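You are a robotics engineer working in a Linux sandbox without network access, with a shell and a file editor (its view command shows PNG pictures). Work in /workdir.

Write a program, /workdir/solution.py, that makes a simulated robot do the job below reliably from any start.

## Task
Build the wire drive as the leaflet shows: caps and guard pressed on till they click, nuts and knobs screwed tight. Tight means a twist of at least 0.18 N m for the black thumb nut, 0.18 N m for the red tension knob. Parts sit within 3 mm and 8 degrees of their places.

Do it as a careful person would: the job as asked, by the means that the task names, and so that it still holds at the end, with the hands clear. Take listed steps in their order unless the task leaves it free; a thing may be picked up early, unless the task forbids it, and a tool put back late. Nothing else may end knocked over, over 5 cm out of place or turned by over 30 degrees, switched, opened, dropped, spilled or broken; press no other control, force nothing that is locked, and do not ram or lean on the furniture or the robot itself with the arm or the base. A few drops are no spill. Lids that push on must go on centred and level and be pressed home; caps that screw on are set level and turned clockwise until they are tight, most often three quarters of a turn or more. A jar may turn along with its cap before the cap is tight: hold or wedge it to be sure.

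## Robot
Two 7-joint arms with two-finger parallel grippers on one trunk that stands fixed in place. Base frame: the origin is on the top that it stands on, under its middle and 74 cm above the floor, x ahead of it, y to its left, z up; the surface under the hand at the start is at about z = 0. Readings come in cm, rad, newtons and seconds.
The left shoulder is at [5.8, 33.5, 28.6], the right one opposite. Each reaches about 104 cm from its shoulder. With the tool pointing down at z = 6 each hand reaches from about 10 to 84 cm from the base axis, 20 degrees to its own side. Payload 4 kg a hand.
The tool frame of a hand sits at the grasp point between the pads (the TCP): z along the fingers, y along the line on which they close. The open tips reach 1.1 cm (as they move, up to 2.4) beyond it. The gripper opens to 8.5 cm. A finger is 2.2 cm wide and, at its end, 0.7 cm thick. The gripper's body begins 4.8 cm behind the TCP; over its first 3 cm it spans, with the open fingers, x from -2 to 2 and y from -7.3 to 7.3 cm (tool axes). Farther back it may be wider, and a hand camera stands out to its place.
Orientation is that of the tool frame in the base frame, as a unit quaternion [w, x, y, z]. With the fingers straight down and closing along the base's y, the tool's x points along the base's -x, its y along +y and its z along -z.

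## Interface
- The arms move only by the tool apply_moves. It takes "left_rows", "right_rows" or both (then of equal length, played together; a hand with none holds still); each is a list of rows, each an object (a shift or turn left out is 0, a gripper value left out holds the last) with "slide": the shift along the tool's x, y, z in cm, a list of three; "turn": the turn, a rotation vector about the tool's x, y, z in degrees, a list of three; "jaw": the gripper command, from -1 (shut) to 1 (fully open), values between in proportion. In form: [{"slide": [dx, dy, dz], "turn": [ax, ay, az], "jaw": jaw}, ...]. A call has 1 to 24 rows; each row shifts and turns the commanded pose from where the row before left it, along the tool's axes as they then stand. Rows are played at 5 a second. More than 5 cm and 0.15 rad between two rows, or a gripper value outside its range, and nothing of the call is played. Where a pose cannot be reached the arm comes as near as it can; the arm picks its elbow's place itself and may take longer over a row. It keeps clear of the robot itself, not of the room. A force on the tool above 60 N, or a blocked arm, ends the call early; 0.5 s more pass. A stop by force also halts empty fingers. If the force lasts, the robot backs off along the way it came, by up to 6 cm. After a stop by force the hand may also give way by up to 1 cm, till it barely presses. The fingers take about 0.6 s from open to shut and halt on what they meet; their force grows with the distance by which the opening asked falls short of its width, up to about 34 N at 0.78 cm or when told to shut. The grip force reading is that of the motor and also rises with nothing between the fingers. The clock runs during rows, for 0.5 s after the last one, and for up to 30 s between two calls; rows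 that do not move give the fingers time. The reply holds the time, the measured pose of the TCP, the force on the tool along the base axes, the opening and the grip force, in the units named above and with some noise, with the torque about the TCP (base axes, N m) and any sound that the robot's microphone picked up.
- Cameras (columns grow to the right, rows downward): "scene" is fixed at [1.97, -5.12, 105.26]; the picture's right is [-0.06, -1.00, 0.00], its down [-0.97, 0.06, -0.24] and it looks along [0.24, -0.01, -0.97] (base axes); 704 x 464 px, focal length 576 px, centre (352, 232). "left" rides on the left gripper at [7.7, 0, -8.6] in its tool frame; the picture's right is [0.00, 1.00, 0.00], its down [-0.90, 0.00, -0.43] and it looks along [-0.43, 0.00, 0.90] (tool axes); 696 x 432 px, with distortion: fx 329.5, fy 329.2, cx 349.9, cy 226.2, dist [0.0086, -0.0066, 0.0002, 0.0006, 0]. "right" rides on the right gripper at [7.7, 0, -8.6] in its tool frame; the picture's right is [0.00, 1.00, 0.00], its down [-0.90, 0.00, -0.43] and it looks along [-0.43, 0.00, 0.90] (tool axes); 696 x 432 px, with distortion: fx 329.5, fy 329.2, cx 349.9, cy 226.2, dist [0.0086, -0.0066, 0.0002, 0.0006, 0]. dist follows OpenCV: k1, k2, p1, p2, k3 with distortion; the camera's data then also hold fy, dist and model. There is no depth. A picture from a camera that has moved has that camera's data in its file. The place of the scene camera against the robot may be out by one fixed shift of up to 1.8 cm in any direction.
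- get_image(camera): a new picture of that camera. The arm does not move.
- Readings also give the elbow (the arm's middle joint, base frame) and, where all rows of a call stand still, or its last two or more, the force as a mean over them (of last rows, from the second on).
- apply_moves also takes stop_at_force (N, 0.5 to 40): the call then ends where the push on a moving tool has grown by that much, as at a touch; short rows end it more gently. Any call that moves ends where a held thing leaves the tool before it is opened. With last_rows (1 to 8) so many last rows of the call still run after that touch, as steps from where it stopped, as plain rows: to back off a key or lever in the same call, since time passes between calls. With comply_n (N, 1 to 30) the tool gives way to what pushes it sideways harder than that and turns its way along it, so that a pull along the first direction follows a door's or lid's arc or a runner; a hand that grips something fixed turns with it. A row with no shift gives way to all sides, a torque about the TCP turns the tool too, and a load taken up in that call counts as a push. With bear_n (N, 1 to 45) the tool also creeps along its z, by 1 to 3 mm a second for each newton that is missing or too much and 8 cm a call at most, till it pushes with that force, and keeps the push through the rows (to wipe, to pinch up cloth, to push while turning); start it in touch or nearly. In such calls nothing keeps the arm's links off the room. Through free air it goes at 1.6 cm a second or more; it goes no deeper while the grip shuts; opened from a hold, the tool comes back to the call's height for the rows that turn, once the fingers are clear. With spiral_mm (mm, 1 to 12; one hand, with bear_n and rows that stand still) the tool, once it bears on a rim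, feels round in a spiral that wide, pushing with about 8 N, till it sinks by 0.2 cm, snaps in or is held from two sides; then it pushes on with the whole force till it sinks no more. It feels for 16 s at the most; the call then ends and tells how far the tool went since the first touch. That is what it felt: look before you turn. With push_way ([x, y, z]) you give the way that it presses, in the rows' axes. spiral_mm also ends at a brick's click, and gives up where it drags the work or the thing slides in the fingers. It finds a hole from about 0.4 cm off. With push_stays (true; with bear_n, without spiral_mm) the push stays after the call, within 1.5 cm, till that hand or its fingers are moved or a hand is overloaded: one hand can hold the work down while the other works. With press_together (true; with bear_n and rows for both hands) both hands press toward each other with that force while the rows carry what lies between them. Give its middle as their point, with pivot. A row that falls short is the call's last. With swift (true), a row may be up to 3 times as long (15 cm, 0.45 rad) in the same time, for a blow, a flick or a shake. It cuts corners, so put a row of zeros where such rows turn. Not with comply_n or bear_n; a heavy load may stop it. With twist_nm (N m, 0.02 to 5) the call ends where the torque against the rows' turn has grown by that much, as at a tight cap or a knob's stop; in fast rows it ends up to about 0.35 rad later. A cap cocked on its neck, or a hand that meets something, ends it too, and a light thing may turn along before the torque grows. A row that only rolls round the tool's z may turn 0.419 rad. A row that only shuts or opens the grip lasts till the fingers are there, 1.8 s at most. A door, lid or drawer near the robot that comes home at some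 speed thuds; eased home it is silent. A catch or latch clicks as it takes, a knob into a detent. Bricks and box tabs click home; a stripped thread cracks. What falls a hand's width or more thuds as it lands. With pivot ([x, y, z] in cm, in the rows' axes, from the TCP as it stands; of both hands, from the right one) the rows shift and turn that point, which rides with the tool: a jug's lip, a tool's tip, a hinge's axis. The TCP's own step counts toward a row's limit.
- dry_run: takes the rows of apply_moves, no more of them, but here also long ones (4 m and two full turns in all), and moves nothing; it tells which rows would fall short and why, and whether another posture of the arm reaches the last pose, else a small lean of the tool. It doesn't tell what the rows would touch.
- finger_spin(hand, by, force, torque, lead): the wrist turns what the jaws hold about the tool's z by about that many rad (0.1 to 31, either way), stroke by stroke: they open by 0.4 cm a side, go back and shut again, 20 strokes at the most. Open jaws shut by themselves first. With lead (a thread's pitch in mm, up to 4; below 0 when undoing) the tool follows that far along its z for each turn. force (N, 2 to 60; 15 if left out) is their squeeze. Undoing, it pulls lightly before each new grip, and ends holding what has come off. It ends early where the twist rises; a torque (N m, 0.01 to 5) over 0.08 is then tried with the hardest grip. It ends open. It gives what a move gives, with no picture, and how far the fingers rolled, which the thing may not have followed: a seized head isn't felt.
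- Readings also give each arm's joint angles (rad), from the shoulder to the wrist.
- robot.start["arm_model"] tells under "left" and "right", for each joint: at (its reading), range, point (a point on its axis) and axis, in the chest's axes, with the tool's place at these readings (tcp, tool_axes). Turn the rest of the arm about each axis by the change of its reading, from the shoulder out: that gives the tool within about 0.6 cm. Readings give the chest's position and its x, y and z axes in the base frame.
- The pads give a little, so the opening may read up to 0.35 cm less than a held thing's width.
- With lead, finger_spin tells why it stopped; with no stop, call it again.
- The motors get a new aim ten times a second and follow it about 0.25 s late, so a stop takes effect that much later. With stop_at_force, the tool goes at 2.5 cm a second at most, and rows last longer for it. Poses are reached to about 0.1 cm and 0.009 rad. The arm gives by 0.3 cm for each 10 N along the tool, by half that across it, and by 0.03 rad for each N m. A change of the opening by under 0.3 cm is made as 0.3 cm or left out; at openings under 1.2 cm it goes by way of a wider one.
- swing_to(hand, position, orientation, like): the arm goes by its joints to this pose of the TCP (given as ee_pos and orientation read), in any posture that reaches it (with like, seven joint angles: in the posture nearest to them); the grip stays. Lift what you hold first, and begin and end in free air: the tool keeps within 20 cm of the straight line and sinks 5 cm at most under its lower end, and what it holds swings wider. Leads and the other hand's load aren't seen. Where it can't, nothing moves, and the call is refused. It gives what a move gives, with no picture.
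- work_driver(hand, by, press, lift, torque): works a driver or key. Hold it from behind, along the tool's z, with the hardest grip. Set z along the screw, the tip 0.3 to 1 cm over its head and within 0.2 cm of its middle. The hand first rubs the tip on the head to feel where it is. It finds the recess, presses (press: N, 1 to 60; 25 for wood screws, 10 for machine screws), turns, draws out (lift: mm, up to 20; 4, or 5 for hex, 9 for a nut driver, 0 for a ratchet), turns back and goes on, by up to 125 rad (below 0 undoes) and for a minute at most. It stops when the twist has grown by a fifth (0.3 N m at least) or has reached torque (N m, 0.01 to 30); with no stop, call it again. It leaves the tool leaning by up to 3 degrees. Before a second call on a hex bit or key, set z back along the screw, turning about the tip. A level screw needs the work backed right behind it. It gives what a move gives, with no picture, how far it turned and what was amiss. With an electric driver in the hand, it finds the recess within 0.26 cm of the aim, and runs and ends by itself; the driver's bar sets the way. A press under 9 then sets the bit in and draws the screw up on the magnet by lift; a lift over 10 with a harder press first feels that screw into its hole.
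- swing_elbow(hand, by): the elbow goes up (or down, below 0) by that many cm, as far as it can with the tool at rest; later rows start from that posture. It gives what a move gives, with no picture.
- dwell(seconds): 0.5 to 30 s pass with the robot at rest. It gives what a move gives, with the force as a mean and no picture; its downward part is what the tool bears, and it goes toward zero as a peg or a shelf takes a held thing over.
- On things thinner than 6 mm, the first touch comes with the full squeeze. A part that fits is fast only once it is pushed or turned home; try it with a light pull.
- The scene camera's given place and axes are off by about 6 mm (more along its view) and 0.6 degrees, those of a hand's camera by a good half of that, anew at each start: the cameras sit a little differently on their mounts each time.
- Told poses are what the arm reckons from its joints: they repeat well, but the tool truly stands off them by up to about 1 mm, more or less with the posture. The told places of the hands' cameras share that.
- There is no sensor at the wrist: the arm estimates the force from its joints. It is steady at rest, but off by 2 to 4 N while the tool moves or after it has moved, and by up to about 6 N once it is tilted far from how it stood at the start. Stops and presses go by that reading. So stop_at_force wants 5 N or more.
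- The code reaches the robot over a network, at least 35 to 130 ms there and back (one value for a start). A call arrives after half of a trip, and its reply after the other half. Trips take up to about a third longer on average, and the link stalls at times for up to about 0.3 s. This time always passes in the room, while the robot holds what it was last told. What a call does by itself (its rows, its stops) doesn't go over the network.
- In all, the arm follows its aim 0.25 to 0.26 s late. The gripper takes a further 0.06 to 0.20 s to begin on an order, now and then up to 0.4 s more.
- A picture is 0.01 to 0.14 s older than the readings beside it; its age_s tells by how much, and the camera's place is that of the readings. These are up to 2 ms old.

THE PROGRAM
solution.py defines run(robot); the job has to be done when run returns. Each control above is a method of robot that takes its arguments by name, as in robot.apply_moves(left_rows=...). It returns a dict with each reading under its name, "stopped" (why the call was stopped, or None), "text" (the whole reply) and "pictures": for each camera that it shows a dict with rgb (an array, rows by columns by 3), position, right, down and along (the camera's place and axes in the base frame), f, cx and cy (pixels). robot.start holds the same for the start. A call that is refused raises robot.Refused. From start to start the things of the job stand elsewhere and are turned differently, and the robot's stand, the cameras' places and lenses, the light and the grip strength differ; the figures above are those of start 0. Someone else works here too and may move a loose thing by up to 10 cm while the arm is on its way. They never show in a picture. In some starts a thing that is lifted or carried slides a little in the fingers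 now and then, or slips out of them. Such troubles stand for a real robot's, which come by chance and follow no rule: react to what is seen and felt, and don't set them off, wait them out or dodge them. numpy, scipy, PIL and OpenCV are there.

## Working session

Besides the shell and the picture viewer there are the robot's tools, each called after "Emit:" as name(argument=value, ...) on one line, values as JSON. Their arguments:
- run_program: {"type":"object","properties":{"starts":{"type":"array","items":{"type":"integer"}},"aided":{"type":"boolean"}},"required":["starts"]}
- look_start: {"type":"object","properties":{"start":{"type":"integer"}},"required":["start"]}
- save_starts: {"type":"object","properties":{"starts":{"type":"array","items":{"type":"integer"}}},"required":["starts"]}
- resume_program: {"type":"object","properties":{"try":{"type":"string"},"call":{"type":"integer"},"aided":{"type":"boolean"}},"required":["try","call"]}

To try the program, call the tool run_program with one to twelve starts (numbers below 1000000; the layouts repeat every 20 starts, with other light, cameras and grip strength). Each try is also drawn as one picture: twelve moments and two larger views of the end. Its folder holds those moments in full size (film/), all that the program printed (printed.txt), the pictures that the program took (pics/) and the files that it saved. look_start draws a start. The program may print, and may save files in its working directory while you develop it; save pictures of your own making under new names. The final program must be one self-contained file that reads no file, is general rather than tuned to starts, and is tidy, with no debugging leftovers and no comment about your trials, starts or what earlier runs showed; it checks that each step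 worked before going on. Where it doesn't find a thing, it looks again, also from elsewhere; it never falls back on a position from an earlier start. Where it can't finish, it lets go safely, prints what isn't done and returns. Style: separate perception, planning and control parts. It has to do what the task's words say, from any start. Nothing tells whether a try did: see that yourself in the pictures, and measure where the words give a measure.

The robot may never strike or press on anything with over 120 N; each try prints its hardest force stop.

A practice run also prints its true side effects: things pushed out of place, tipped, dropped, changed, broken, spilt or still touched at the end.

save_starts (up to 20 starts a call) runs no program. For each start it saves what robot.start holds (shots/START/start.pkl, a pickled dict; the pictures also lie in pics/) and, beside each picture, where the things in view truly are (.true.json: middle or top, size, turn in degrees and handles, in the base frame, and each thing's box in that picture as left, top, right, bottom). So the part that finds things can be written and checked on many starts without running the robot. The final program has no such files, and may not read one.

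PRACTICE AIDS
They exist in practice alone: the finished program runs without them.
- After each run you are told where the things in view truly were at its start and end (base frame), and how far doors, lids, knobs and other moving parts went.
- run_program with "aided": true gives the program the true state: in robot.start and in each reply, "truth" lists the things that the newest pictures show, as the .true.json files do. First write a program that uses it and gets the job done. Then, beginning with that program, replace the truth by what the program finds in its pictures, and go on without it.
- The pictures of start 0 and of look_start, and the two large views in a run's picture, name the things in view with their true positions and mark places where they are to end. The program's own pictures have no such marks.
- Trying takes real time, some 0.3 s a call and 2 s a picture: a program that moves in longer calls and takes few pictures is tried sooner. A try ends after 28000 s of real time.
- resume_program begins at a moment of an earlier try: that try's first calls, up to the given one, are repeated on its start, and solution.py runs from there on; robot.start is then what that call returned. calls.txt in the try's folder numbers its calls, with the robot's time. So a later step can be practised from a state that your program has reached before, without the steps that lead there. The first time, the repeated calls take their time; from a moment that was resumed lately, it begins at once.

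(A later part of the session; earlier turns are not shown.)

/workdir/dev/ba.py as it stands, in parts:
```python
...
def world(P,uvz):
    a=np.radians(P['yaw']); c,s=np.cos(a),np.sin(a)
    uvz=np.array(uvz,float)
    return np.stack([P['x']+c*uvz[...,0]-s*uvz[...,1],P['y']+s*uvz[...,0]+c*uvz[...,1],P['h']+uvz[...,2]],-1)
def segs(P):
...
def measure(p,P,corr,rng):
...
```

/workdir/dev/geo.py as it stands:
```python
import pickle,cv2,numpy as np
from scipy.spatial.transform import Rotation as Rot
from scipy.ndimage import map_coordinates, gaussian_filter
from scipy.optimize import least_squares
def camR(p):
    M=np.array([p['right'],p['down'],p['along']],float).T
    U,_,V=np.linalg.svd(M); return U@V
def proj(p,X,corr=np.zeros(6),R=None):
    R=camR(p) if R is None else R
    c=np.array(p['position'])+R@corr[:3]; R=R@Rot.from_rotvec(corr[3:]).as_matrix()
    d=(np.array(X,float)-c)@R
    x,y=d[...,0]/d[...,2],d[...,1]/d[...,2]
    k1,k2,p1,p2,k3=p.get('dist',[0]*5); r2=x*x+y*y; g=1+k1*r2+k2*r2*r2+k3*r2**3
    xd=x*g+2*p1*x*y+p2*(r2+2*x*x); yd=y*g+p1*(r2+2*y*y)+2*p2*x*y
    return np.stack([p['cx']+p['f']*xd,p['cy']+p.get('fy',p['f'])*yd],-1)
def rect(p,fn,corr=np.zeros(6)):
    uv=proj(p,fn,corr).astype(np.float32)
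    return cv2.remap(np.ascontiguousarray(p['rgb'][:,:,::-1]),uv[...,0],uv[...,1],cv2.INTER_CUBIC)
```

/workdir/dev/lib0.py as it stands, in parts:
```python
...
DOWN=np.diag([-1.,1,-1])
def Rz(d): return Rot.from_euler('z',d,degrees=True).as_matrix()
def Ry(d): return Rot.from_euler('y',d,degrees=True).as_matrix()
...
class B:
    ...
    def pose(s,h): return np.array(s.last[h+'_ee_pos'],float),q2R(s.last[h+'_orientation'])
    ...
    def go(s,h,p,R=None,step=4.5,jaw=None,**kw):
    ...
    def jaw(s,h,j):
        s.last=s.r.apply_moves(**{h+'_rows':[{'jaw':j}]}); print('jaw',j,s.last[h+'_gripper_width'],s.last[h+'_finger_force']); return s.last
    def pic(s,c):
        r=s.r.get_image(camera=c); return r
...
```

View /workdir/view/a.png

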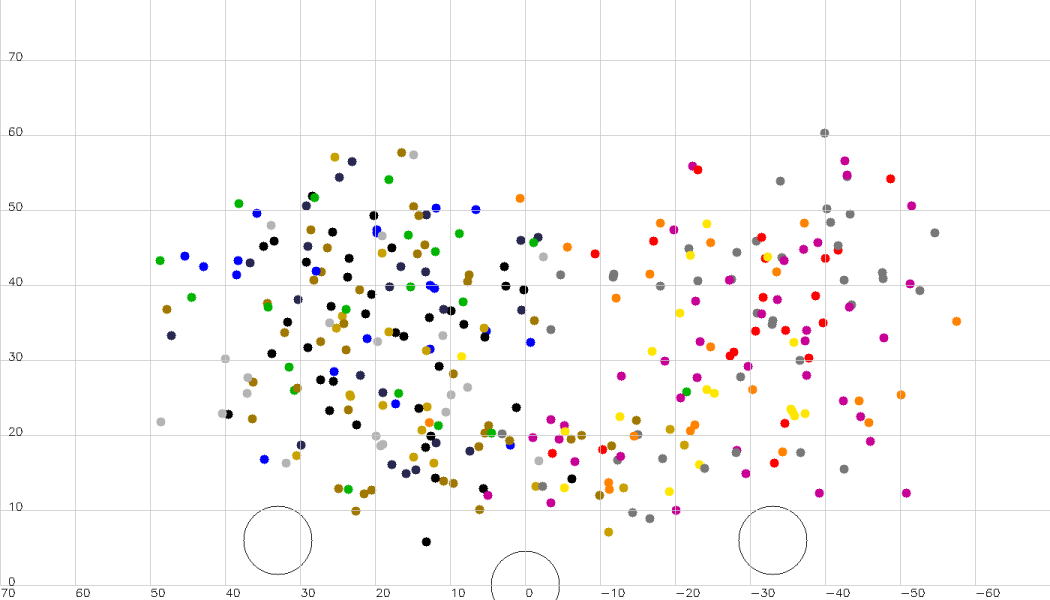

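```bash
cd /workdir; cat > dev/ba2.py <<'EOF'
import sys; sys.path.insert(0,'dev')
from ba import *
import glob,json
def load(f):
    p=json.load(open(f[:-4]+'.json')); p['rgb']=cv2.imread(f)[:,:,::-1]; return p
P,corr,_=pickle.load(open('dev/ba.pkl','rb'))
pics=[]
for f in sorted(glob.glob('runs/003_start0/pics/*right.png')+glob.glob('runs/002_start0/pics/02*right.png')):
    p=load(f); X=world(P,segs(P)[0])
    if ((X-p['position'])@np.array(p['along'])).min()<3: continue
    m=measure(p,P,corr,3)
    if m[2].sum()>50: pics.append(p); print(f,m[2].sum(),end='; ')
n=len(pics); dv=np.zeros((n,6))
for rng in (4,3,2,2):
    M=[measure(p,P,corr+dv[i],rng) for i,p in enumerate(pics)]
    def f(z):
        Q=dict(zip(names,z)); X=world(Q,segs(Q)[0]); c=z[15:21]; d=z[21:].reshape(n,6)
        return np.concatenate([(((proj(p,X,c+d[i])-m[0])*m[1]).sum(1))[m[2]] for i,(p,m) in enumerate(zip(pics,M))]+[(d[:,:3]/.03*.3).ravel(),(d[:,3:]/.001*.3).ravel()])
    r=least_squares(f,np.r_[[P[k] for k in names],corr,dv.ravel()],loss='soft_l1',f_scale=.2,x_scale='jac')
    P=dict(zip(names,r.x));corr=r.x[15:21];dv=r.x[21:].reshape(n,6)
print({k:round(float(v),3) for k,v in P.items()},np.round(corr,4),np.median(abs(r.fun)))
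print(np.round(dv*[1,1,1,57.3,57.3,57.3],2))
pickle.dump((P,corr,dv,pics),open('dev/ba2.pkl','wb'))
EOF
python3 dev/ba2.py
```

```text
runs/002_start0/pics/021_right.png 141; runs/002_start0/pics/023_right.png 153; runs/003_start0/pics/004_right.png 149; runs/003_start0/pics/007_right.png 156; runs/003_start0/pics/009_right.png 158; runs/003_start0/pics/011_right.png 154; runs/003_start0/pics/014_right.png 161; runs/003_start0/pics/016_right.png 159; runs/003_start0/pics/019_right.png 149; runs/003_start0/pics/021_right.png 162; runs/003_start0/pics/023_right.png 163; {'x': 31.571, 'y': -6.019, 'yaw': -89.989, 'h': 4.373, 'W': 18.819, 'D': 10.932, 'su': 7.586, 'sv': 1.29, 's': 1.695, 'a0': -2.292, 'a1': 0.998, 'a2': 2.48, 'av': -4.764, 'aw': 0.137, 'ah': 0.575} [-0.3029 -0.4265  0.1498  0.0025 -0.0036  0.0007] 0.1093132143260975
[[-0.01  0.02  0.01  0.02 -0.02 -0.01]
 [ 0.   -0.01 -0.03 -0.   -0.01  0.04]
 [-0.03 -0.01  0.    0.01 -0.   -0.02]
 [-0.   -0.03 -0.01  0.01 -0.03 -0.01]
 [ 0.01 -0.03 -0.01 -0.03  0.   -0.04]
 [ 0.01  0.01 -0.    0.02  0.03 -0.01]
 [ 0.   -0.    0.01  0.05 -0.   -0.03]
 [-0.01  0.03 -0.03  0.07  0.    0.01]
 [ 0.    0.02  0.01 -0.02 -0.    0.02]
 [ 0.   -0.    0.01 -0.09  0.09  0.07]
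 [ 0.01 -0.01  0.02 -0.1  -0.01  0.02]]
```

```bash
cd /workdir; cat dev/lib0.py > solution.py; cat >> solution.py <<'EOF'
import time
def run(robot):
    b=B(robot)
    log=[]
    def look(h,t,d,R,name):
        r=b.look(h,t,d,R)
        log.append(dict(name=name,hand=h,pic=r['pictures'][h],read={k:v for k,v in b.last.items() if k!='pictures'}))
    def show(tag,h='right'):
        p,R=b.pose(h); print(tag,p,np.round(np.degrees(Rot.from_matrix(R@DOWN.T).as_rotvec()),2),b.last[h+'_contact_force'],b.last['clock'],b.last['stopped'])
    b.go('left',[40,45,32],DOWN)
    b.go('right',[40,-10,30],DOWN)
    H=[31.6,-6,4.4]
    for yaw,tilt,d in ((0,0,40),(0,15,28),(0,0,17),(-60,0,33),(-90,0,18),(-130,10,26),(-180,0,18),(-180,-20,22),(-180,10,38),(-90,0,30)):
        look('right',H,d,Rz(yaw)@Ry(tilt)@DOWN,'house')
    b.go('right',[31.6,-6,14],DOWN); show('at')
    for i in range(3):
        b.last=robot.apply_moves(right_rows=[{}]); show('zero')
    for s in ([.03,0,0],[.03,0,0],[.03,0,0],[-.03,0,0],[-.03,0,0],[0,.05,0],[0,.05,0],[0,-.05,0],[0,0,.05],[0,0,-.05]):
        b.last=robot.apply_moves(right_rows=[{'slide':s}]); show(str(s))
    for s in ([.3,0,0],[.3,0,0],[-.3,0,0],[0,0,.3]):
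        b.last=robot.apply_moves(right_rows=[{'turn':s}]); show('turn'+str(s))
    b.last=robot.dwell(seconds=1); show('dwell')
    for j in (.5,0,-.3,-.6,-1):
        b.jaw('right',j); r=b.pic('right'); log.append(dict(name='jaw',hand='right',pic=r['pictures']['right'],read={k:v for k,v in b.last.items() if k!='pictures'}))
    b.go('right',[28.5,-11.5,8],DOWN); show('above')
    b.go('right',[28.5,-11.5,5],DOWN,step=.3,stop_at_force=6); show('touch'); print(b.last['text'][:300])
    b.last=robot.dwell(seconds=1); show('dwell')
    b.go('right',[28.5,-11.5,9],DOWN)
    b.go('right',[28.5,-19,9],DOWN);b.go('right',[28.5,-19,4],DOWN)
    b.go('right',[28.5,-19,1],DOWN,step=.3,stop_at_force=6); show('touch')
    b.last=robot.dwell(seconds=1); show('dwell')
    b.go('right',[28.5,-19,15],DOWN)
    print(robot.dry_run(right_rows=[{'slide':[15,-20,0]}]))
    pickle.dump(log,open('log.pkl','wb'))
EOF
```

```text
(no output)
```

Emit:
run_program(starts=[0])

```text
start 0: the program ran to its end; ended at 64 s after 61 calls; force stops 0; side effects: none; picture: runs/004_start0/film.png
truly, at the start (base frame, cm): small gear middle [44.3, 19.1, 0.6], turned -116.0 degrees; blue wire guide middle [50.3, 11.9, 2.0], turned -156.0 degrees; white wire guide middle [57.4, 14.9, 2.0], turned -29.0 degrees; green wire guide middle [26.0, 30.8, 2.0], turned 59.0 degrees; large gear middle [47.4, 28.6, 0.6], turned 13.0 degrees; grooved feed roll middle [18.4, 13.3, 0.6], turned 170.0 degrees; pressure arm middle [34.8, -32.9, 1.6], turned 140.0 degrees; pressure roll middle [18.0, -28.2, 0.6], turned 27.0 degrees; large gear middle [21.3, 4.9, 0.6], turned -155.0 degrees; grooved feed roll middle [37.2, 25.9, 0.6], turned -100.0 degrees; pressure arm middle [50.2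, -40.2, 1.6], turned -129.0 degrees; pressure roll middle [32.5, -23.3, 0.6], turned -129.0 degrees; gear guard middle [22.9, -37.3, 0.7], turned 101.0 degrees; black thumb nut middle [28.0, 22.0, 1.5], turned -6.0 degrees; axle cap middle [25.4, -50.1, 0.6], turned -65.0 degrees; red tension knob middle [43.6, -32.0, 1.1], turned -82.0 degrees
truly, at the end (base frame, cm): small gear middle [44.3, 19.1, 0.6], turned -116.0 degrees; blue wire guide middle [50.3, 11.9, 2.0], turned -156.0 degrees; white wire guide middle [57.4, 14.9, 2.0], turned -29.0 degrees; green wire guide middle [26.0, 30.8, 2.0], turned 59.0 degrees; large gear middle [47.4, 28.6, 0.6], turned 13.0 degrees; grooved feed roll middle [18.4, 13.3, 0.6], turned 170.0 degrees; pressure arm middle [34.8, -32.9, 1.6], turned 140.0 degrees; pressure roll middle [18.0, -28.2, 0.6], turned 27.0 degrees; large gear middle [21.3, 4.9, 0.6], turned -155.0 degrees; grooved feed roll middle [37.2, 25.9, 0.6], turned -100.0 degrees; pressure arm middle [50.2, -40.2, 1.6], turned -129.0 degrees; pressure roll middle [32.5, -23.3, 0.6], turned -129.0 degrees; gear guard middle [22.9, -37.3, 0.7], turned 101.0 degrees; black thumb nut middle [28.0, 22.0, 1.5], turned -6.0 degrees; axle cap middle [25.4, -50.1, 0.6], turned -65.0 degrees; red tension knob middle [43.6, -32.0, 1.1], turned -82.0 degrees
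1.0, -0.1, -2.4] t 51.5
above [ 28.49 -11.55   8.1 ] [-0.11  0.11 -0.11] [1.0, -0.1, -2.4] 51.5 None
stopped stopped in row 6 (right hand): the force on the tool changed by as much as was asked; the commanded pose now lies on the row's line, as far along as the tool got
right go [ 28.5 -11.5   5. ] err [ 0.01 -0.04  1.8 ] [-0.11  0.11 -0.11] F [1.4, 0.1, -1.7] t 53.4
touch [ 28.51 -11.54   6.8 ] [-0.11  0.11 -0.11] [1.4, 0.1, -1.7] 53.4 stopped in row 6 (right hand): the force on the tool changed by as much as was asked; the commanded pose now lies on the row's line, as far along as the tool got
clock: 53.4
left_ee_pos: [39.99, 44.96, 32.03]
left_orientation: [0.001, 0.0, 1.0, -0.001]
left_contact_force: [1.0, -1.2, 0.3]
left_moment: [0.27, 0.01, 0.07]
left_gripper_width: 8.53
left_finger_force: 0.1
left_joint angles: [-1.306, 0.389, -1.339, 1.649, 0.382, 1.41, 3.061]
left_elbow: [8.99, 48.
dwell [ 28.51 -11.54   6.81] [-0.11  0.11 -0.11] [1.2, -0.1, -2.1] 55.0 None
right go [ 28.5 -11.5   9. ] err [-0.01  0.01 -0.02] [ 0.   -0.11 -0.11] F [1.7, -0.5, -2.4] t 56.5
right go [ 28.5 -19.    9. ] err [-0.11 -0.03 -0.06] [ 0.11 -0.23 -0.11] F [1.0, -0.3, -0.8] t 57.7
right go [ 28.5 -19.    4. ] err [ 0.01  0.02 -0.01] [0.11 0.23 0.46] F [-0.2, -0.7, -1.9] t 58.9
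stopped stopped in row 7 (right hand): the force on the tool changed by as much as was asked; the commanded pose now lies on the row's line, as far along as the tool got
right go [ 28.5 -19.    1. ] err [ 0.04 -0.01  1.4 ] [-0.46  0.23 -0.11] F [0.5, -1.2, 0.1] t 61.0
touch [ 28.54 -19.01   2.4 ] [-0.46  0.23 -0.11] [0.5, -1.2, 0.1] 61.0 stopped in row 7 (right hand): the force on the tool changed by as much as was asked; the commanded pose now lies on the row's line, as far along as the tool got
dwell [ 28.56 -19.     2.4 ] [-0.46  0.11 -0.11] [0.7, -1.0, -0.3] 62.5 None
right go [ 28.5 -19.   15. ] err [-0.05 -0.05  0.  ] [ 0.11 -0.34 -0.11] F [1.2, -1.1, -0.9] t 63.8
{'stopped': None, 'text': 'right hand would fall short: row 1 (row 1: joint 4, 7 at its end (1 is at the shoulder); short by 13.1 cm and 0.0 rad; no clear posture reaches the last pose from here; it does with the tool turned by [0.192, 0.192, 0.0] rad about the base axes)', 'right hand would fall short': 'row 1 (row 1: joint 4, 7 at its end (1 is at the shoulder); short by 13.1 cm and 0.0 rad; no clear posture reaches the last pose from here; it does with the tool turned by [0.192, 0.192, 0.0] rad about the base axes)', 'pictures': {}}
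```

```bash
cd /workdir; head -32 runs/004_start0/printed.txt | cut -c1-130
```

```text
left go [40 45 32] err [ 0.01 -0.06  0.03] [-0.23 -0.23  0.  ] F [1.8, -0.2, 0.1] t 2.0
right go [ 40 -10  30] err [-0.05 -0.1  -0.02] [-0.11  0.   -0.11] F [2.2, -1.1, -0.7] t 3.2
right go [22.03 -6.   31.88] err [0.17 0.01 0.01] [ 0.11  0.   -0.11] F [1.3, -0.9, -0.9] t 5.5
right go [31.67 -6.   21.62] err [-0.14  0.12  0.08] [ 0.14 -0.18  0.21] F [0.0, -0.5, -1.0] t 7.8
right go [31.96 -6.   11.13] err [-0.03 -0.07 -0.07] [-0.11  0.34  0.  ] F [1.0, -0.3, -1.6] t 9.3
right go [28.33 -0.33 25.57] err [ 0.04  0.   -0.03] [-0.27 -0.24  0.1 ] F [1.0, -1.5, -1.1] t 12.4
right go [31.6  -5.93 12.04] err [-0.03 -0.   -0.07] [ 0.41  0.08 -0.16] F [1.0, 0.2, -0.6] t 14.1
right go [32.17 -5.32 19.64] err [ 0.03  0.03 -0.04] [-0.02  0.12 -0.11] F [0.5, -1.3, -1.9] t 16.0
right go [31.67 -6.   12.04] err [ 0.03  0.02 -0.03] [ 0.   -0.23  0.11] F [0.2, -0.3, -1.8] t 18.2
right go [37.13 -6.   14.35] err [-0.1   0.03  0.15] [-0.    0.15 -0.  ] F [1.3, -1.3, -2.0] t 20.3
right go [35.71 -6.   31.2 ] err [-0.05 -0.01  0.01] [-0.11 -0.21 -0.01] F [2.2, 0.4, -3.1] t 21.9
right go [31.6  -0.75 22.86] err [ 0.07  0.04 -0.06] [-0.16  0.16 -0.  ] F [1.3, -0.5, 0.0] t 25.0
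right go [31.6 -6.  14. ] err [ 0.   -0.01  0.06] [0.11 0.   0.11] F [1.2, -0.3, -0.6] t 28.1
at [31.6  -6.01 14.06] [0.11 0.   0.11] [1.2, -0.3, -0.6] 28.1 None
zero [31.6  -5.99 14.07] [ 0.11  0.   -0.11] [1.3, -0.2, -0.6] 28.9 None
zero [31.6  -5.99 14.07] [ 0.11  0.   -0.11] [1.3, -0.2, -0.5] 29.8 None
zero [31.6  -5.99 14.07] [ 0.11  0.   -0.11] [1.2, 0.0, -0.3] 30.6 None
[0.03, 0, 0] [31.6  -5.99 14.07] [ 0.11  0.   -0.11] [1.3, 0.0, -0.4] 31.4 None
[0.03, 0, 0] [31.47 -5.98 14.07] [ 0.11  0.   -0.11] [1.2, -0.6, -0.5] 32.2 None
[0.03, 0, 0] [31.48 -5.98 14.08] [ 0.11  0.   -0.11] [1.3, -0.6, -0.4] 33.0 None
[-0.03, 0, 0] [31.48 -5.98 14.08] [ 0.11  0.   -0.11] [1.2, -0.5, -0.5] 33.8 None
[-0.03, 0, 0] [31.6  -5.98 14.08] [ 0.11  0.   -0.11] [0.9, -0.7, -0.5] 34.6 None
[0, 0.05, 0] [31.59 -5.98 14.07] [ 0.11  0.   -0.11] [0.9, -0.8, -0.5] 35.4 None
[0, 0.05, 0] [31.58 -5.9  14.06] [ 0.11  0.   -0.11] [0.7, -0.9, -0.2] 36.2 None
[0, -0.05, 0] [31.58 -5.9  14.06] [ 0.11  0.   -0.11] [0.7, -0.9, -0.4] 37.0 None
[0, 0, 0.05] [31.58 -5.9  14.06] [ 0.11  0.   -0.11] [0.8, -0.9, -0.4] 37.8 None
[0, 0, -0.05] [31.58 -5.9  14.06] [ 0.11  0.   -0.11] [0.7, -0.9, -0.3] 38.7 None
turn[0.3, 0, 0] [31.58 -5.9  14.06] [ 0.11  0.   -0.11] [0.8, -0.9, -0.3] 39.5 None
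turn[0.3, 0, 0] [31.56 -5.96 14.03] [-0.34  0.   -0.11] [0.8, -0.3, -0.4] 40.3 None
turn[-0.3, 0, 0] [31.56 -5.97 14.02] [-0.34  0.   -0.11] [0.8, -0.4, -0.5] 41.1 None
turn[0, 0, 0.3] [31.56 -5.97 14.03] [-0.34  0.   -0.11] [0.7, -0.4, -0.6] 41.9 None
dwell [31.56 -5.97 14.03] [-0.34  0.   -0.11] [0.6, -0.6, -0.6] 43.5 None
```

```bash
cd /workdir; sed -i "s#glob.glob('runs/002_start0/pics/02\*right.png')#glob.glob('runs/004_start0/pics/0[0-2]*right.png')#" dev/ba2.py; python3 dev/ba2.py | tail -22; grep jaw runs/004_start0/printed.txt; cat > dev/v4.py <<'EOF'
import sys; sys.path.insert(0,'dev')
from geo import *
L=pickle.load(open('runs/004_start0/log.pkl','rb'))
t=[L[i]['pic']['rgb'][:,:,::-1] for i in (6,10,12,14)]
cv2.imwrite('view/a.png',np.vstack([np.hstack(t[:2]),np.hstack(t[2:])]))
for e in L[:10]: print(e['read']['right_joint angles'])
EOF
python3 dev/v4.py
```

```text
runs/003_start0/pics/004_right.png 149; runs/003_start0/pics/007_right.png 156; runs/003_start0/pics/009_right.png 158; runs/003_start0/pics/011_right.png 154; runs/003_start0/pics/014_right.png 161; runs/003_start0/pics/016_right.png 159; runs/003_start0/pics/019_right.png 149; runs/003_start0/pics/021_right.png 162; runs/003_start0/pics/023_right.png 163; runs/004_start0/pics/005_right.png 147; runs/004_start0/pics/007_right.png 160; runs/004_start0/pics/009_right.png 144; runs/004_start0/pics/012_right.png 157; runs/004_start0/pics/014_right.png 146; runs/004_start0/pics/016_right.png 154; runs/004_start0/pics/019_right.png 157; runs/004_start0/pics/021_right.png 156; runs/004_start0/pics/023_right.png 145; runs/004_start0/pics/026_right.png 161; {'x': 31.599, 'y': -6.004, 'yaw': -89.958, 'h': 4.378, 'W': 18.608, 'D': 10.81, 'su': 7.502, 'sv': 1.275, 's': 1.676, 'a0': -2.266, 'a1': 0.987, 'a2':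 2.46, 'av': -4.714, 'aw': 0.136, 'ah': 0.57} [-0.3152 -0.4081  0.3689  0.0023 -0.0024  0.0007] 0.12030069135536091
[[-0.02 -0.   -0.01  0.01 -0.02 -0.05]
 [ 0.   -0.03 -0.    0.   -0.05 -0.04]
 [ 0.01 -0.03  0.   -0.03 -0.01 -0.06]
 [-0.    0.02 -0.    0.03 -0.   -0.04]
 [-0.02 -0.    0.02  0.07 -0.03 -0.04]
 [-0.04  0.02 -0.03  0.08 -0.01 -0.01]
 [ 0.01  0.01  0.   -0.02 -0.    0.01]
 [ 0.03 -0.    0.01 -0.06  0.07  0.06]
 [ 0.02 -0.01  0.01 -0.07 -0.01  0.  ]
 [-0.01 -0.01 -0.01  0.02 -0.    0.07]
 [-0.01 -0.01 -0.01  0.   -0.04  0.  ]
 [ 0.01 -0.    0.02  0.01 -0.05 -0.04]
 [-0.01  0.01  0.02 -0.02  0.    0.01]
 [-0.01 -0.05 -0.02 -0.22 -0.01  0.02]
 [-0.01  0.01 -0.01  0.01  0.05  0.03]
 [ 0.01  0.03  0.    0.12  0.08  0.05]
 [ 0.    0.01 -0.02  0.01  0.06  0.13]
 [ 0.06  0.    0.02  0.01  0.04  0.02]
 [-0.    0.01 -0.   -0.09  0.03 -0.05]]
jaw 0.5 6.44 0.1
jaw 0 4.24 0.0
jaw -0.3 3.04 0.1
jaw -0.6 1.72 0.0
jaw -1 0.0 25.0
[0.185, 0.072, -0.89, 1.777, 0.058, 1.319, 2.053]
[0.15, 0.51, -0.784, 1.693, 0.159, 1.243, 2.185]
[0.349, 0.531, -0.623, 2.011, 0.449, 0.742, 1.897]
[0.599, 0.302, -0.489, 1.714, 0.159, 1.166, 0.963]
[0.576, 0.44, -0.305, 2.023, 0.19, 0.702, 0.571]
[0.644, 0.208, -0.185, 2.044, 0.045, 0.719, 0.017]
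[0.826, 0.415, 0.021, 2.028, -0.007, 0.695, -0.799]
[0.559, 0.628, -0.024, 1.595, -0.185, 1.22, -0.489]
[0.841, 0.143, 0.003, 1.703, 0.143, 1.18, -0.883]
[0.688, 0.346, -0.279, 1.719, 0.105, 1.096, 0.572]
```

View /workdir/view/a.png

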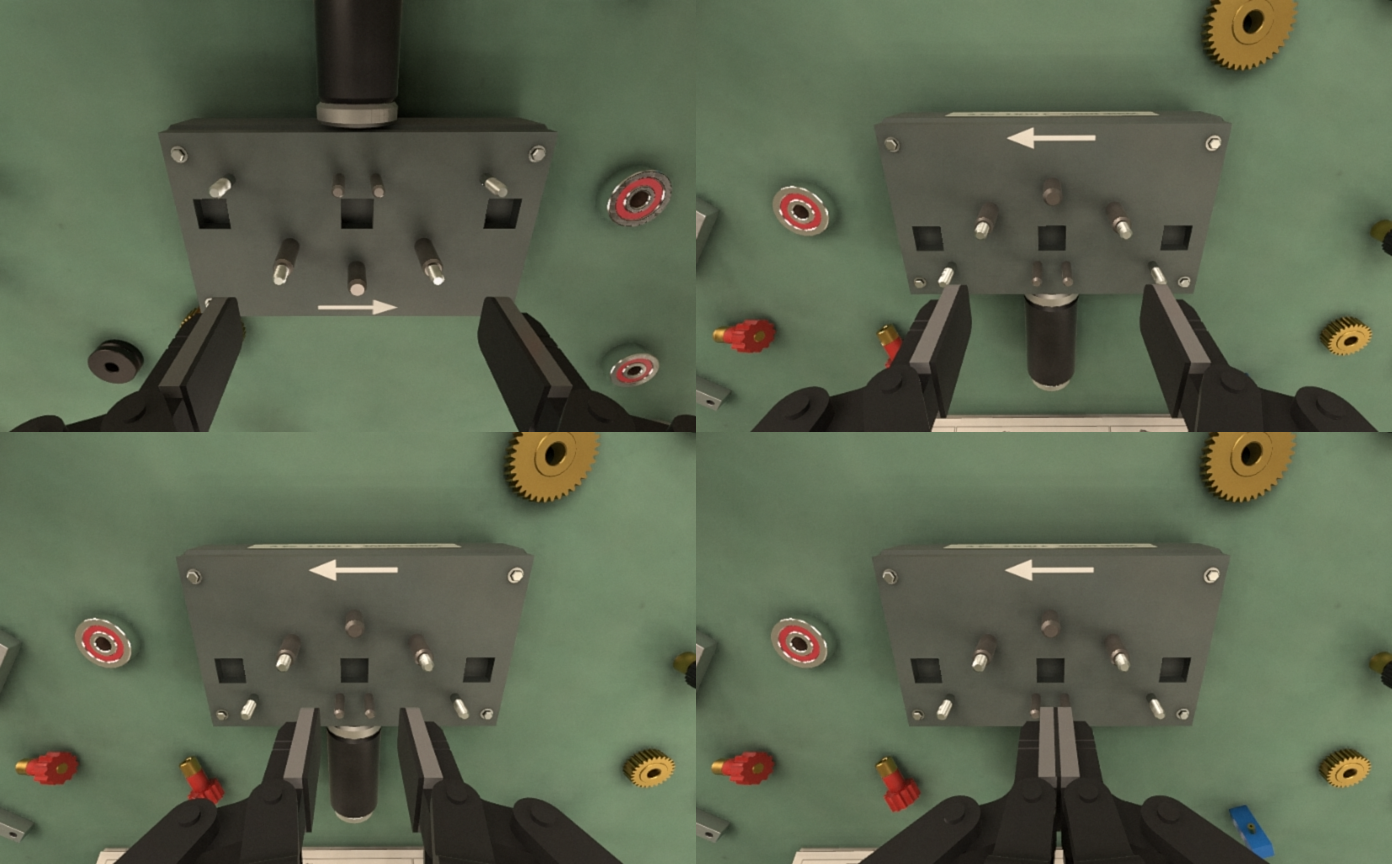

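```bash
mkdir -p /workdir/src; cd /workdir; cat > src/00_head.py <<'EOF'
"""Builds the four-roll wire drive with two arms.

Lengths are in cm and angles in rad. A pose is a 4 x 4 matrix. The file has
five parts: geometry, product (what the leaflet shows), perception, planning
and control.
"""
from dataclasses import dataclass, field

import cv2
import numpy as np
from scipy.optimize import least_squares
from scipy.spatial.transform import Rotation

EOF
cat > src/10_geometry.py <<'EOF'

# ----------------------------------------------------------------------------
# Geometry
# ----------------------------------------------------------------------------

UP = np.array([0.0, 0.0, 1.0])


def rotation(vector):
    return cv2.Rodrigues(np.asarray(vector, float).reshape(3))[0]


def rotation_vector(matrix):
    return Rotation.from_matrix(matrix).as_rotvec()


def pose(position=(0, 0, 0), axes=None):
    result = np.eye(4)
    result[:3, 3] = position
    if axes is not None:
        result[:3, :3] = axes
    return result


def upright(x, y, z=0.0, yaw=0.0):
    return pose((x, y, z), rotation((0, 0, yaw)))


def inverse(T):
    return pose(-T[:3, :3].T @ T[:3, 3], T[:3, :3].T)


def carry(T, points):
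    return np.asarray(points, float) @ T[:3, :3].T + T[:3, 3]


def raised(T, height):
    return pose(UP * height) @ T


def nudged(T, step):
    """The pose after a shift and a turn, both given in its own axes."""
    return T @ pose(step[:3], rotation(step[3:]))


def yaw_of(T):
    return np.arctan2(T[1, 0], T[0, 0])


def tilt_of(T):
    return np.arccos(np.clip(T[2, 2], -1, 1))


def wrapped(angle, period=2 * np.pi):
    return (angle + period / 2) % period - period / 2


def length(vector):
    return float(np.linalg.norm(vector))


def unit(vectors):
    return vectors / (np.linalg.norm(vectors, axis=-1, keepdims=True) + 1e-12)


def line_samples(a, b, spacing):
    """Points along a line, clear of its ends, with its direction."""
    a, b = np.asarray(a, float), np.asarray(b, float)
    count = max(1, int(length(b - a) / spacing))
    share = (np.arange(count) + 1.0) / (count + 1)
    return a + share[:, None] * (b - a), np.tile(unit(b - a), (count, 1))


def circle_samples(radius, z, x, y, spacing):
    count = max(12, int(2 * np.pi * radius / spacing))
    angle = 2 * np.pi * (np.arange(count) + 0.5) / count
    c, s = np.cos(angle), np.sin(angle)
    return (np.stack([x + radius * c, y + radius * s, 0 * c + z], 1),
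            np.stack([-s, c, 0 * c], 1))


def slab_span(start, way, low, high):
    way = np.where(np.abs(way) < 1e-9, 1e-9, way)
    a, b = (low - start) / way, (high - start) / way
    return np.minimum(a, b), np.maximum(a, b)


@dataclass
class Ring:
    """A circle that shows on a level face."""
    radius: float
    z: float
    x: float = 0.0
    y: float = 0.0

    def edges(self, eye, spacing):
        return [circle_samples(self.radius, self.z, self.x, self.y, spacing)]


@dataclass
class Outline:
    """A polygon that shows on a level face; shade is +1 if light, -1 if dark."""
    corners: list
    z: float
    shade: int = 0

    def edges(self, eye, spacing):
        points = [(x, y, self.z) for x, y in self.corners]
        return [line_samples(a, b, spacing)
                for a, b in zip(points, points[1:] + points[:1])]


@dataclass
class Cylinder:
    """An upright cylinder; shows names those of its edges that stand out."""
    radius: float
    low: float
    high: float
    x: float = 0.0
    y: float = 0.0
    shows: str = "top sides foot"

    def edges(self, eye, spacing):
        found = [circle_samples(self.radius, z, self.x, self.y, spacing)
                 for name, z in (("top", self.high), ("foot", self.low))
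                 if name in self.shows]
        dx, dy = eye[0] - self.x, eye[1] - self.y
        if "sides" in self.shows and np.hypot(dx, dy) > 2 * self.radius:
            half = np.arccos(self.radius / np.hypot(dx, dy))
            for angle in np.arctan2(dy, dx) + np.array([half, -half]):
                x = self.x + self.radius * np.cos(angle)
                y = self.y + self.radius * np.sin(angle)
                found.append(line_samples((x, y, self.low), (x, y, self.high), spacing))
        return found

    def hides(self, points, eye, margin):
        way = eye - points
        start = points[:, :2] - (self.x, self.y)
        a = (way[:, :2] ** 2).sum(1) + 1e-9
        b = (start * way[:, :2]).sum(1)
        root = b * b - a * ((start ** 2).sum(1) - (self.radius + margin) ** 2)
        half = np.sqrt(np.maximum(root, 0))
        near, far = slab_span(points[:, 2], way[:, 2], self.low - margin, self.high + margin)
        near, far = np.maximum(near, (-b - half) / a), np.minimum(far, (half - b) / a)
        return (root > 0) & (far > np.maximum(near, 0))

    def distance(self, points):
        radial = np.hypot(points[:, 0] - self.x, points[:, 1] - self.y) - self.radius
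        axial = np.maximum(self.low - points[:, 2], points[:, 2] - self.high)
        return np.maximum(radial, axial)


@dataclass
class Box:
    half_x: float
    half_y: float
    low: float
    high: float
    x: float = 0.0
    y: float = 0.0
    shows: str = "top sides foot"

    def edges(self, eye, spacing):
        corners = rectangle(self.half_x, self.half_y, self.x, self.y)
        found = []
        for name, z in (("top", self.high), ("foot", self.low)):
            if name in self.shows:
                found += Outline(corners, z).edges(eye, spacing)
        if "sides" in self.shows:
            found += [line_samples((x, y, self.low), (x, y, self.high), spacing)
                      for x, y in corners]
        return found

    def bounds(self, margin=0.0):
        return (np.array([self.x - self.half_x, self.y - self.half_y, self.low]) - margin,
                np.array([self.x + self.half_x, self.y + self.half_y, self.high]) + margin)

    def hides(self, points, eye, margin):
        near, far = slab_span(points, eye - points, *self.bounds(margin))
        return far.min(1) > np.maximum(near.max(1), 0)

    def distance(self, points):
        low, high = self.bounds()
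        outside = np.maximum(low - points, points - high)
        return np.where(outside.max(1) > 0,
                        np.linalg.norm(np.maximum(outside, 0), axis=1), outside.max(1))


def rectangle(half_x, half_y, x=0.0, y=0.0):
    return [(x - half_x, y - half_y), (x + half_x, y - half_y),
            (x + half_x, y + half_y), (x - half_x, y + half_y)]


def solids(shape):
    return [piece for piece in shape if isinstance(piece, (Cylinder, Box))]


def hidden(points, eye, bodies, margin):
    """Which points the bodies, pairs of shape and pose, hide from the eye."""
    result = np.zeros(len(points), bool)
    for shape, T in bodies:
        back = inverse(T)
        local, local_eye = carry(back, points), carry(back, eye)
        for piece in solids(shape):
            result |= piece.hides(local, local_eye, margin)
    return result


def distance_to(points, bodies):
    """Each point's distance from the nearest of the bodies."""
    result = np.full(len(points), 99.0)
    for shape, T in bodies:
        local = carry(inverse(T), points)
        for piece in solids(shape):
            result = np.minimum(result, piece.distance(local))
    return result

EOF
cat > src/30_edges.py <<'EOF'

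# ----------------------------------------------------------------------------
# Perception
# ----------------------------------------------------------------------------

class View:
    """A picture with its camera; mount corrects the camera's told pose."""

    def __init__(self, picture, mount=np.zeros(6), blockers=()):
        axes = np.array([picture[name] for name in ("right", "down", "along")], float).T
        left, _, right = np.linalg.svd(axes)
        self.told = pose(picture["position"], left @ right)
        self.focal = np.array([picture["f"], picture.get("fy", picture["f"])])
        self.centre = np.array([picture["cx"], picture["cy"]])
        self.distortion = np.array(picture.get("dist", np.zeros(5)), float)
        self.image = cv2.GaussianBlur(picture["rgb"].astype(np.float32), (0, 0), 0.7)
        self.blockers = list(blockers)
        self.remount(mount)

    def remount(self, mount):
        self.pose = nudged(self.told, mount)
        self.eye = self.pose[:3, 3]

    def project(self, points):
        local = (np.asarray(points, float) - self.eye) @ self.pose[:3, :3]
        depth = np.maximum(local[..., 2], 1e-3)
        x, y = np.clip(local[..., 0] / depth, -2, 2), np.clip(local[..., 1] / depth, -2, 2)
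        k1, k2, p1, p2, k3 = self.distortion
        r2 = x * x + y * y
        gain = 1 + r2 * (k1 + r2 * (k2 + r2 * k3))
        bent = [x * gain + 2 * p1 * x * y + p2 * (r2 + 2 * x * x),
                y * gain + 2 * p2 * x * y + p1 * (r2 + 2 * y * y)]
        return np.stack(bent, -1) * self.focal + self.centre

    def on_level(self, pixels, z):
        """The points at height z that show in these pixels."""
        plain = (np.asarray(pixels, float).reshape(-1, 1, 2) - self.centre) / self.focal
        plain = cv2.undistortPoints(plain, np.eye(3), self.distortion).reshape(-1, 2)
        ways = np.c_[plain, np.ones(len(plain))] @ self.pose[:3, :3].T
        return self.eye + ways * ((z - self.eye[2]) / np.minimum(ways[:, 2], -1e-3))[:, None]

    def inside(self, pixels, border=4):
        rows, columns = self.image.shape[:2]
        return ((pixels > border) & (pixels < (columns - border, rows - border))).all(-1)

    def colours(self, pixels):
        grid = np.asarray(pixels, np.float32)
        grid = grid.reshape(-1, grid.shape[-2], 2)
        values = cv2.remap(self.image, grid, None, cv2.INTER_CUBIC,
                           borderMode=cv2.BORDER_REPLICATE)
        return values.reshape(*np.shape(pixels)[:-1], 3)

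    def sees(self, points, others=(), margin=0.1):
        return (self.inside(self.project(points))
                & ~hidden(points, self.eye, self.blockers + list(others), margin))


class Edges:
    """The edges of a shape that one view shows when the shape has pose T."""

    def __init__(self, view, shape, T, others=(), spacing=0.15):
        eye = carry(inverse(T), view.eye)
        runs = [(points, ways, np.full(len(points), getattr(piece, "shade", 0)))
                for piece in shape for points, ways in piece.edges(eye, spacing)]
        points, ways, shades = (np.concatenate(column) for column in zip(*runs))
        seen = (~hidden(points, eye, [(shape, np.eye(4))], -0.02)
                & view.sees(carry(T, points), others))
        self.view = view
        self.points, self.ways, self.shades = points[seen], ways[seen], shades[seen]

    def __len__(self):
        return len(self.points)

    def place(self, T):
        """Pixels of the edge points, and the normals toward the inner side."""
        pixels = self.view.project(carry(T, self.points))
        along = unit(self.view.project(carry(T, self.points + 0.01 * self.ways)) - pixels)
        return pixels, np.stack([along[:, 1], -along[:, 0]], 1)

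    def contrast(self, change):
        """Edge strength from colour changes shaped (points, samples, 3)."""
        shades = self.shades[:, None]
        return np.where(shades == 0, np.linalg.norm(change, axis=2),
                        np.maximum(change.sum(2) * shades / np.sqrt(3), 0))

    def measure(self, T, reach):
        """Finds the picture's edge within reach pixels across each model edge."""
        pixels, self.normals = self.place(T)
        steps = np.arange(-reach - 0.5, reach + 0.75, 0.25)
        profile = self.view.colours(pixels[:, None] + steps[:, None] * self.normals[:, None])
        strength = self.contrast(profile[:, 4:] - profile[:, :-4])
        steps = steps[2:-2]
        peak = np.zeros(strength.shape, bool)
        peak[:, 1:-1] = ((strength[:, 1:-1] >= strength[:, :-2])
                         & (strength[:, 1:-1] > strength[:, 2:]))
        merit = peak * np.sqrt(strength) * np.exp(-0.5 * (steps / reach) ** 2)
        best = np.clip(merit.argmax(1), 1, len(steps) - 2)
        index = np.arange(len(best))
        before, top, after = (strength[index, best + k] for k in (-1, 0, 1))
        shift = np.clip(0.5 * (before - after) / np.minimum(before - 2 * top + after, -1e-6), -1, 1)
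        self.found = pixels + (steps[best] + 0.25 * shift)[:, None] * self.normals
        self.weights = peak[index, best] * np.clip((top - 2.5) / 8, 0, 1)

    def misfit(self, T):
        """Distances in pixels between the model's edges and the measured ones."""
        return ((self.view.project(carry(T, self.points)) - self.found) * self.normals).sum(1)

EOF
cat > dev/core.py <<'EOF'
import glob,pickle,json,sys,os
def _load(g):
    for f in sorted(glob.glob('/workdir/src/*.py')): exec(compile(open(f).read(),f,'exec'),g)
_load(globals())
np.set_printoptions(precision=3,suppress=True,linewidth=170)
def loadpic(f):
    p=json.load(open(f[:-4]+'.json')); p['rgb']=cv2.imread(f)[:,:,::-1]; return p
def overlay(view,items,centre=None,r=60,size=400,others=()):
    "items: (shape,T)"
    c=view.project(items[0][1][:3,3]+[0,0,.8]) if centre is None else view.project(centre)
    k=size/(2*r); M=np.array([[k,0,size/2-k*c[0]],[0,k,size/2-k*c[1]]])
    im=cv2.warpAffine(np.clip(view.image,0,255).astype(np.uint8)[:,:,::-1].copy(),M,(size,size),flags=cv2.INTER_CUBIC)
    for sh,T in items:
        e=Edges(view,sh,T,others)
        for p in e.place(T)[0] if len(e) else []:
            q=(p-c)*k+size/2; cv2.circle(im,(int(q[0]*8),int(q[1]*8)),8,(255,0,255),-1,cv2.LINE_AA,3)
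    return im
def sheet(ims,n,f='/workdir/view/a.png'):
    ims=list(ims)
    while len(ims)%n: ims.append(ims[0]*0)
    cv2.imwrite(f,np.vstack([np.hstack(ims[i:i+n]) for i in range(0,len(ims),n)]))
def fit_params(views,make,x0,reaches=(5,3,2,1.5),sig=None,others=()):
    "make(x)->(shape,T); fits free shape parameters by moving the edge samples numerically"
    x=np.array(x0,float); sig=np.ones(len(x)) if sig is None else np.array(sig,float)
    def raw(v,x,ref):
        sh,T=make(x); eye=carry(inverse(T),v.eye); out=[]
        for piece,rp in zip(sh,ref):
            for (p,w),(q,_) in zip(piece.edges(eye,.15),rp.edges(eye,.15)):
                if len(p)!=len(q): return None
                out.append(p)
        return carry(T,np.concatenate(out))
    for reach in reaches:
        sh,T=make(x); J=[];r=[];W=[]
        for v in views:
            e=Edges(v,sh,T,others)
            if not len(e): continue
            e.measure(T,reach); allp=raw(v,x,sh); P=carry(T,e.points)
            idx=np.linalg.norm(allp[None]-P[:,None],axis=2).argmin(1); j=[]
            for k in range(len(x)):
                for h in (1e-4,-1e-4):
                    y=x.copy(); y[k]+=h; q=raw(v,y,sh)
                    if q is not None and len(q)==len(allp): break
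                j.append(((v.project(q[idx])-v.project(allp[idx]))*e.normals).sum(1)/h)
            J.append(np.array(j).T); r.append(e.misfit(T)); W.append(e.weights)
        J=np.vstack(J); r=np.concatenate(r); W=np.concatenate(W); d=np.zeros(len(x))
        for _ in range(10):
            w=W/(1+((r+J@d)/(.25*reach))**2)
            d=-np.linalg.solve(J.T@(J*w[:,None])+np.diag(1/sig**2),J.T@(w*r)+(x-x0)/sig**2)
        x=x+d
    return x,np.median(abs(r+J@d)[W>0])
EOF
cat > dev/pins.py <<'EOF'
exec(open('/workdir/dev/core.py').read())
P,corr,dv,pics=pickle.load(open('dev/ba2.pkl','rb'))
H=upright(P['x'],P['y'],P['h'],np.radians(P['yaw']))
V=[View(p,corr+d) for p,d in zip(pics,dv)]
V=[v for v in V if length(v.eye-H[:3,3])<27]
print(len(V))
items=[]
def do(name,mk,x0):
    x,m=fit_params(V,lambda x:(mk(x),H),x0,reaches=(4,3,2,2,1.5),sig=[.2]*len(x0)); print(name,x,round(m,2)); items.append((mk(x),H))
for s in (-1,1):
    do('axle',lambda x:[Cylinder(x[2],0,x[3],x[0],x[1],'sides foot top'),Cylinder(x[4],x[3],x[5],x[0],x[1],'sides top')],[3.7*s,-.65,.5,2.3,.3,3.3])
    do('pivot',lambda x:[Cylinder(x[2],0,x[3],x[0],x[1],'sides foot top')],[.92*s,3.35,.3,1.9])
    do('stud',lambda x:[Cylinder(x[2],0,x[3],x[0],x[1],'sides foot top')],[6.2*s,3.35,.3,2.1])
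do('shaft',lambda x:[Cylinder(x[2],0,x[3],x[0],x[1],'sides foot top')],[0,-2.1,.5,1.7])
sheet([overlay(V[i],items,carry(H,[0,0,1]),r=130,size=700) for i in (2,4,7,-2)],2)
EOF
python3 dev/pins.py
```

```text
14
axle [-3.593 -0.603  0.491  2.179  0.299  3.163] 0.31
pivot [-0.895  3.149  0.294  1.849] 0.27
stud [-6.297  3.162  0.295  1.921] 0.31
axle [ 3.607 -0.607  0.492  2.184  0.302  3.156] 0.27
pivot [0.906 3.155 0.292 1.841] 0.27
stud [6.314 3.155 0.294 1.946] 0.32
shaft [ 0.001 -2.031  0.492  1.756] 0.27
```

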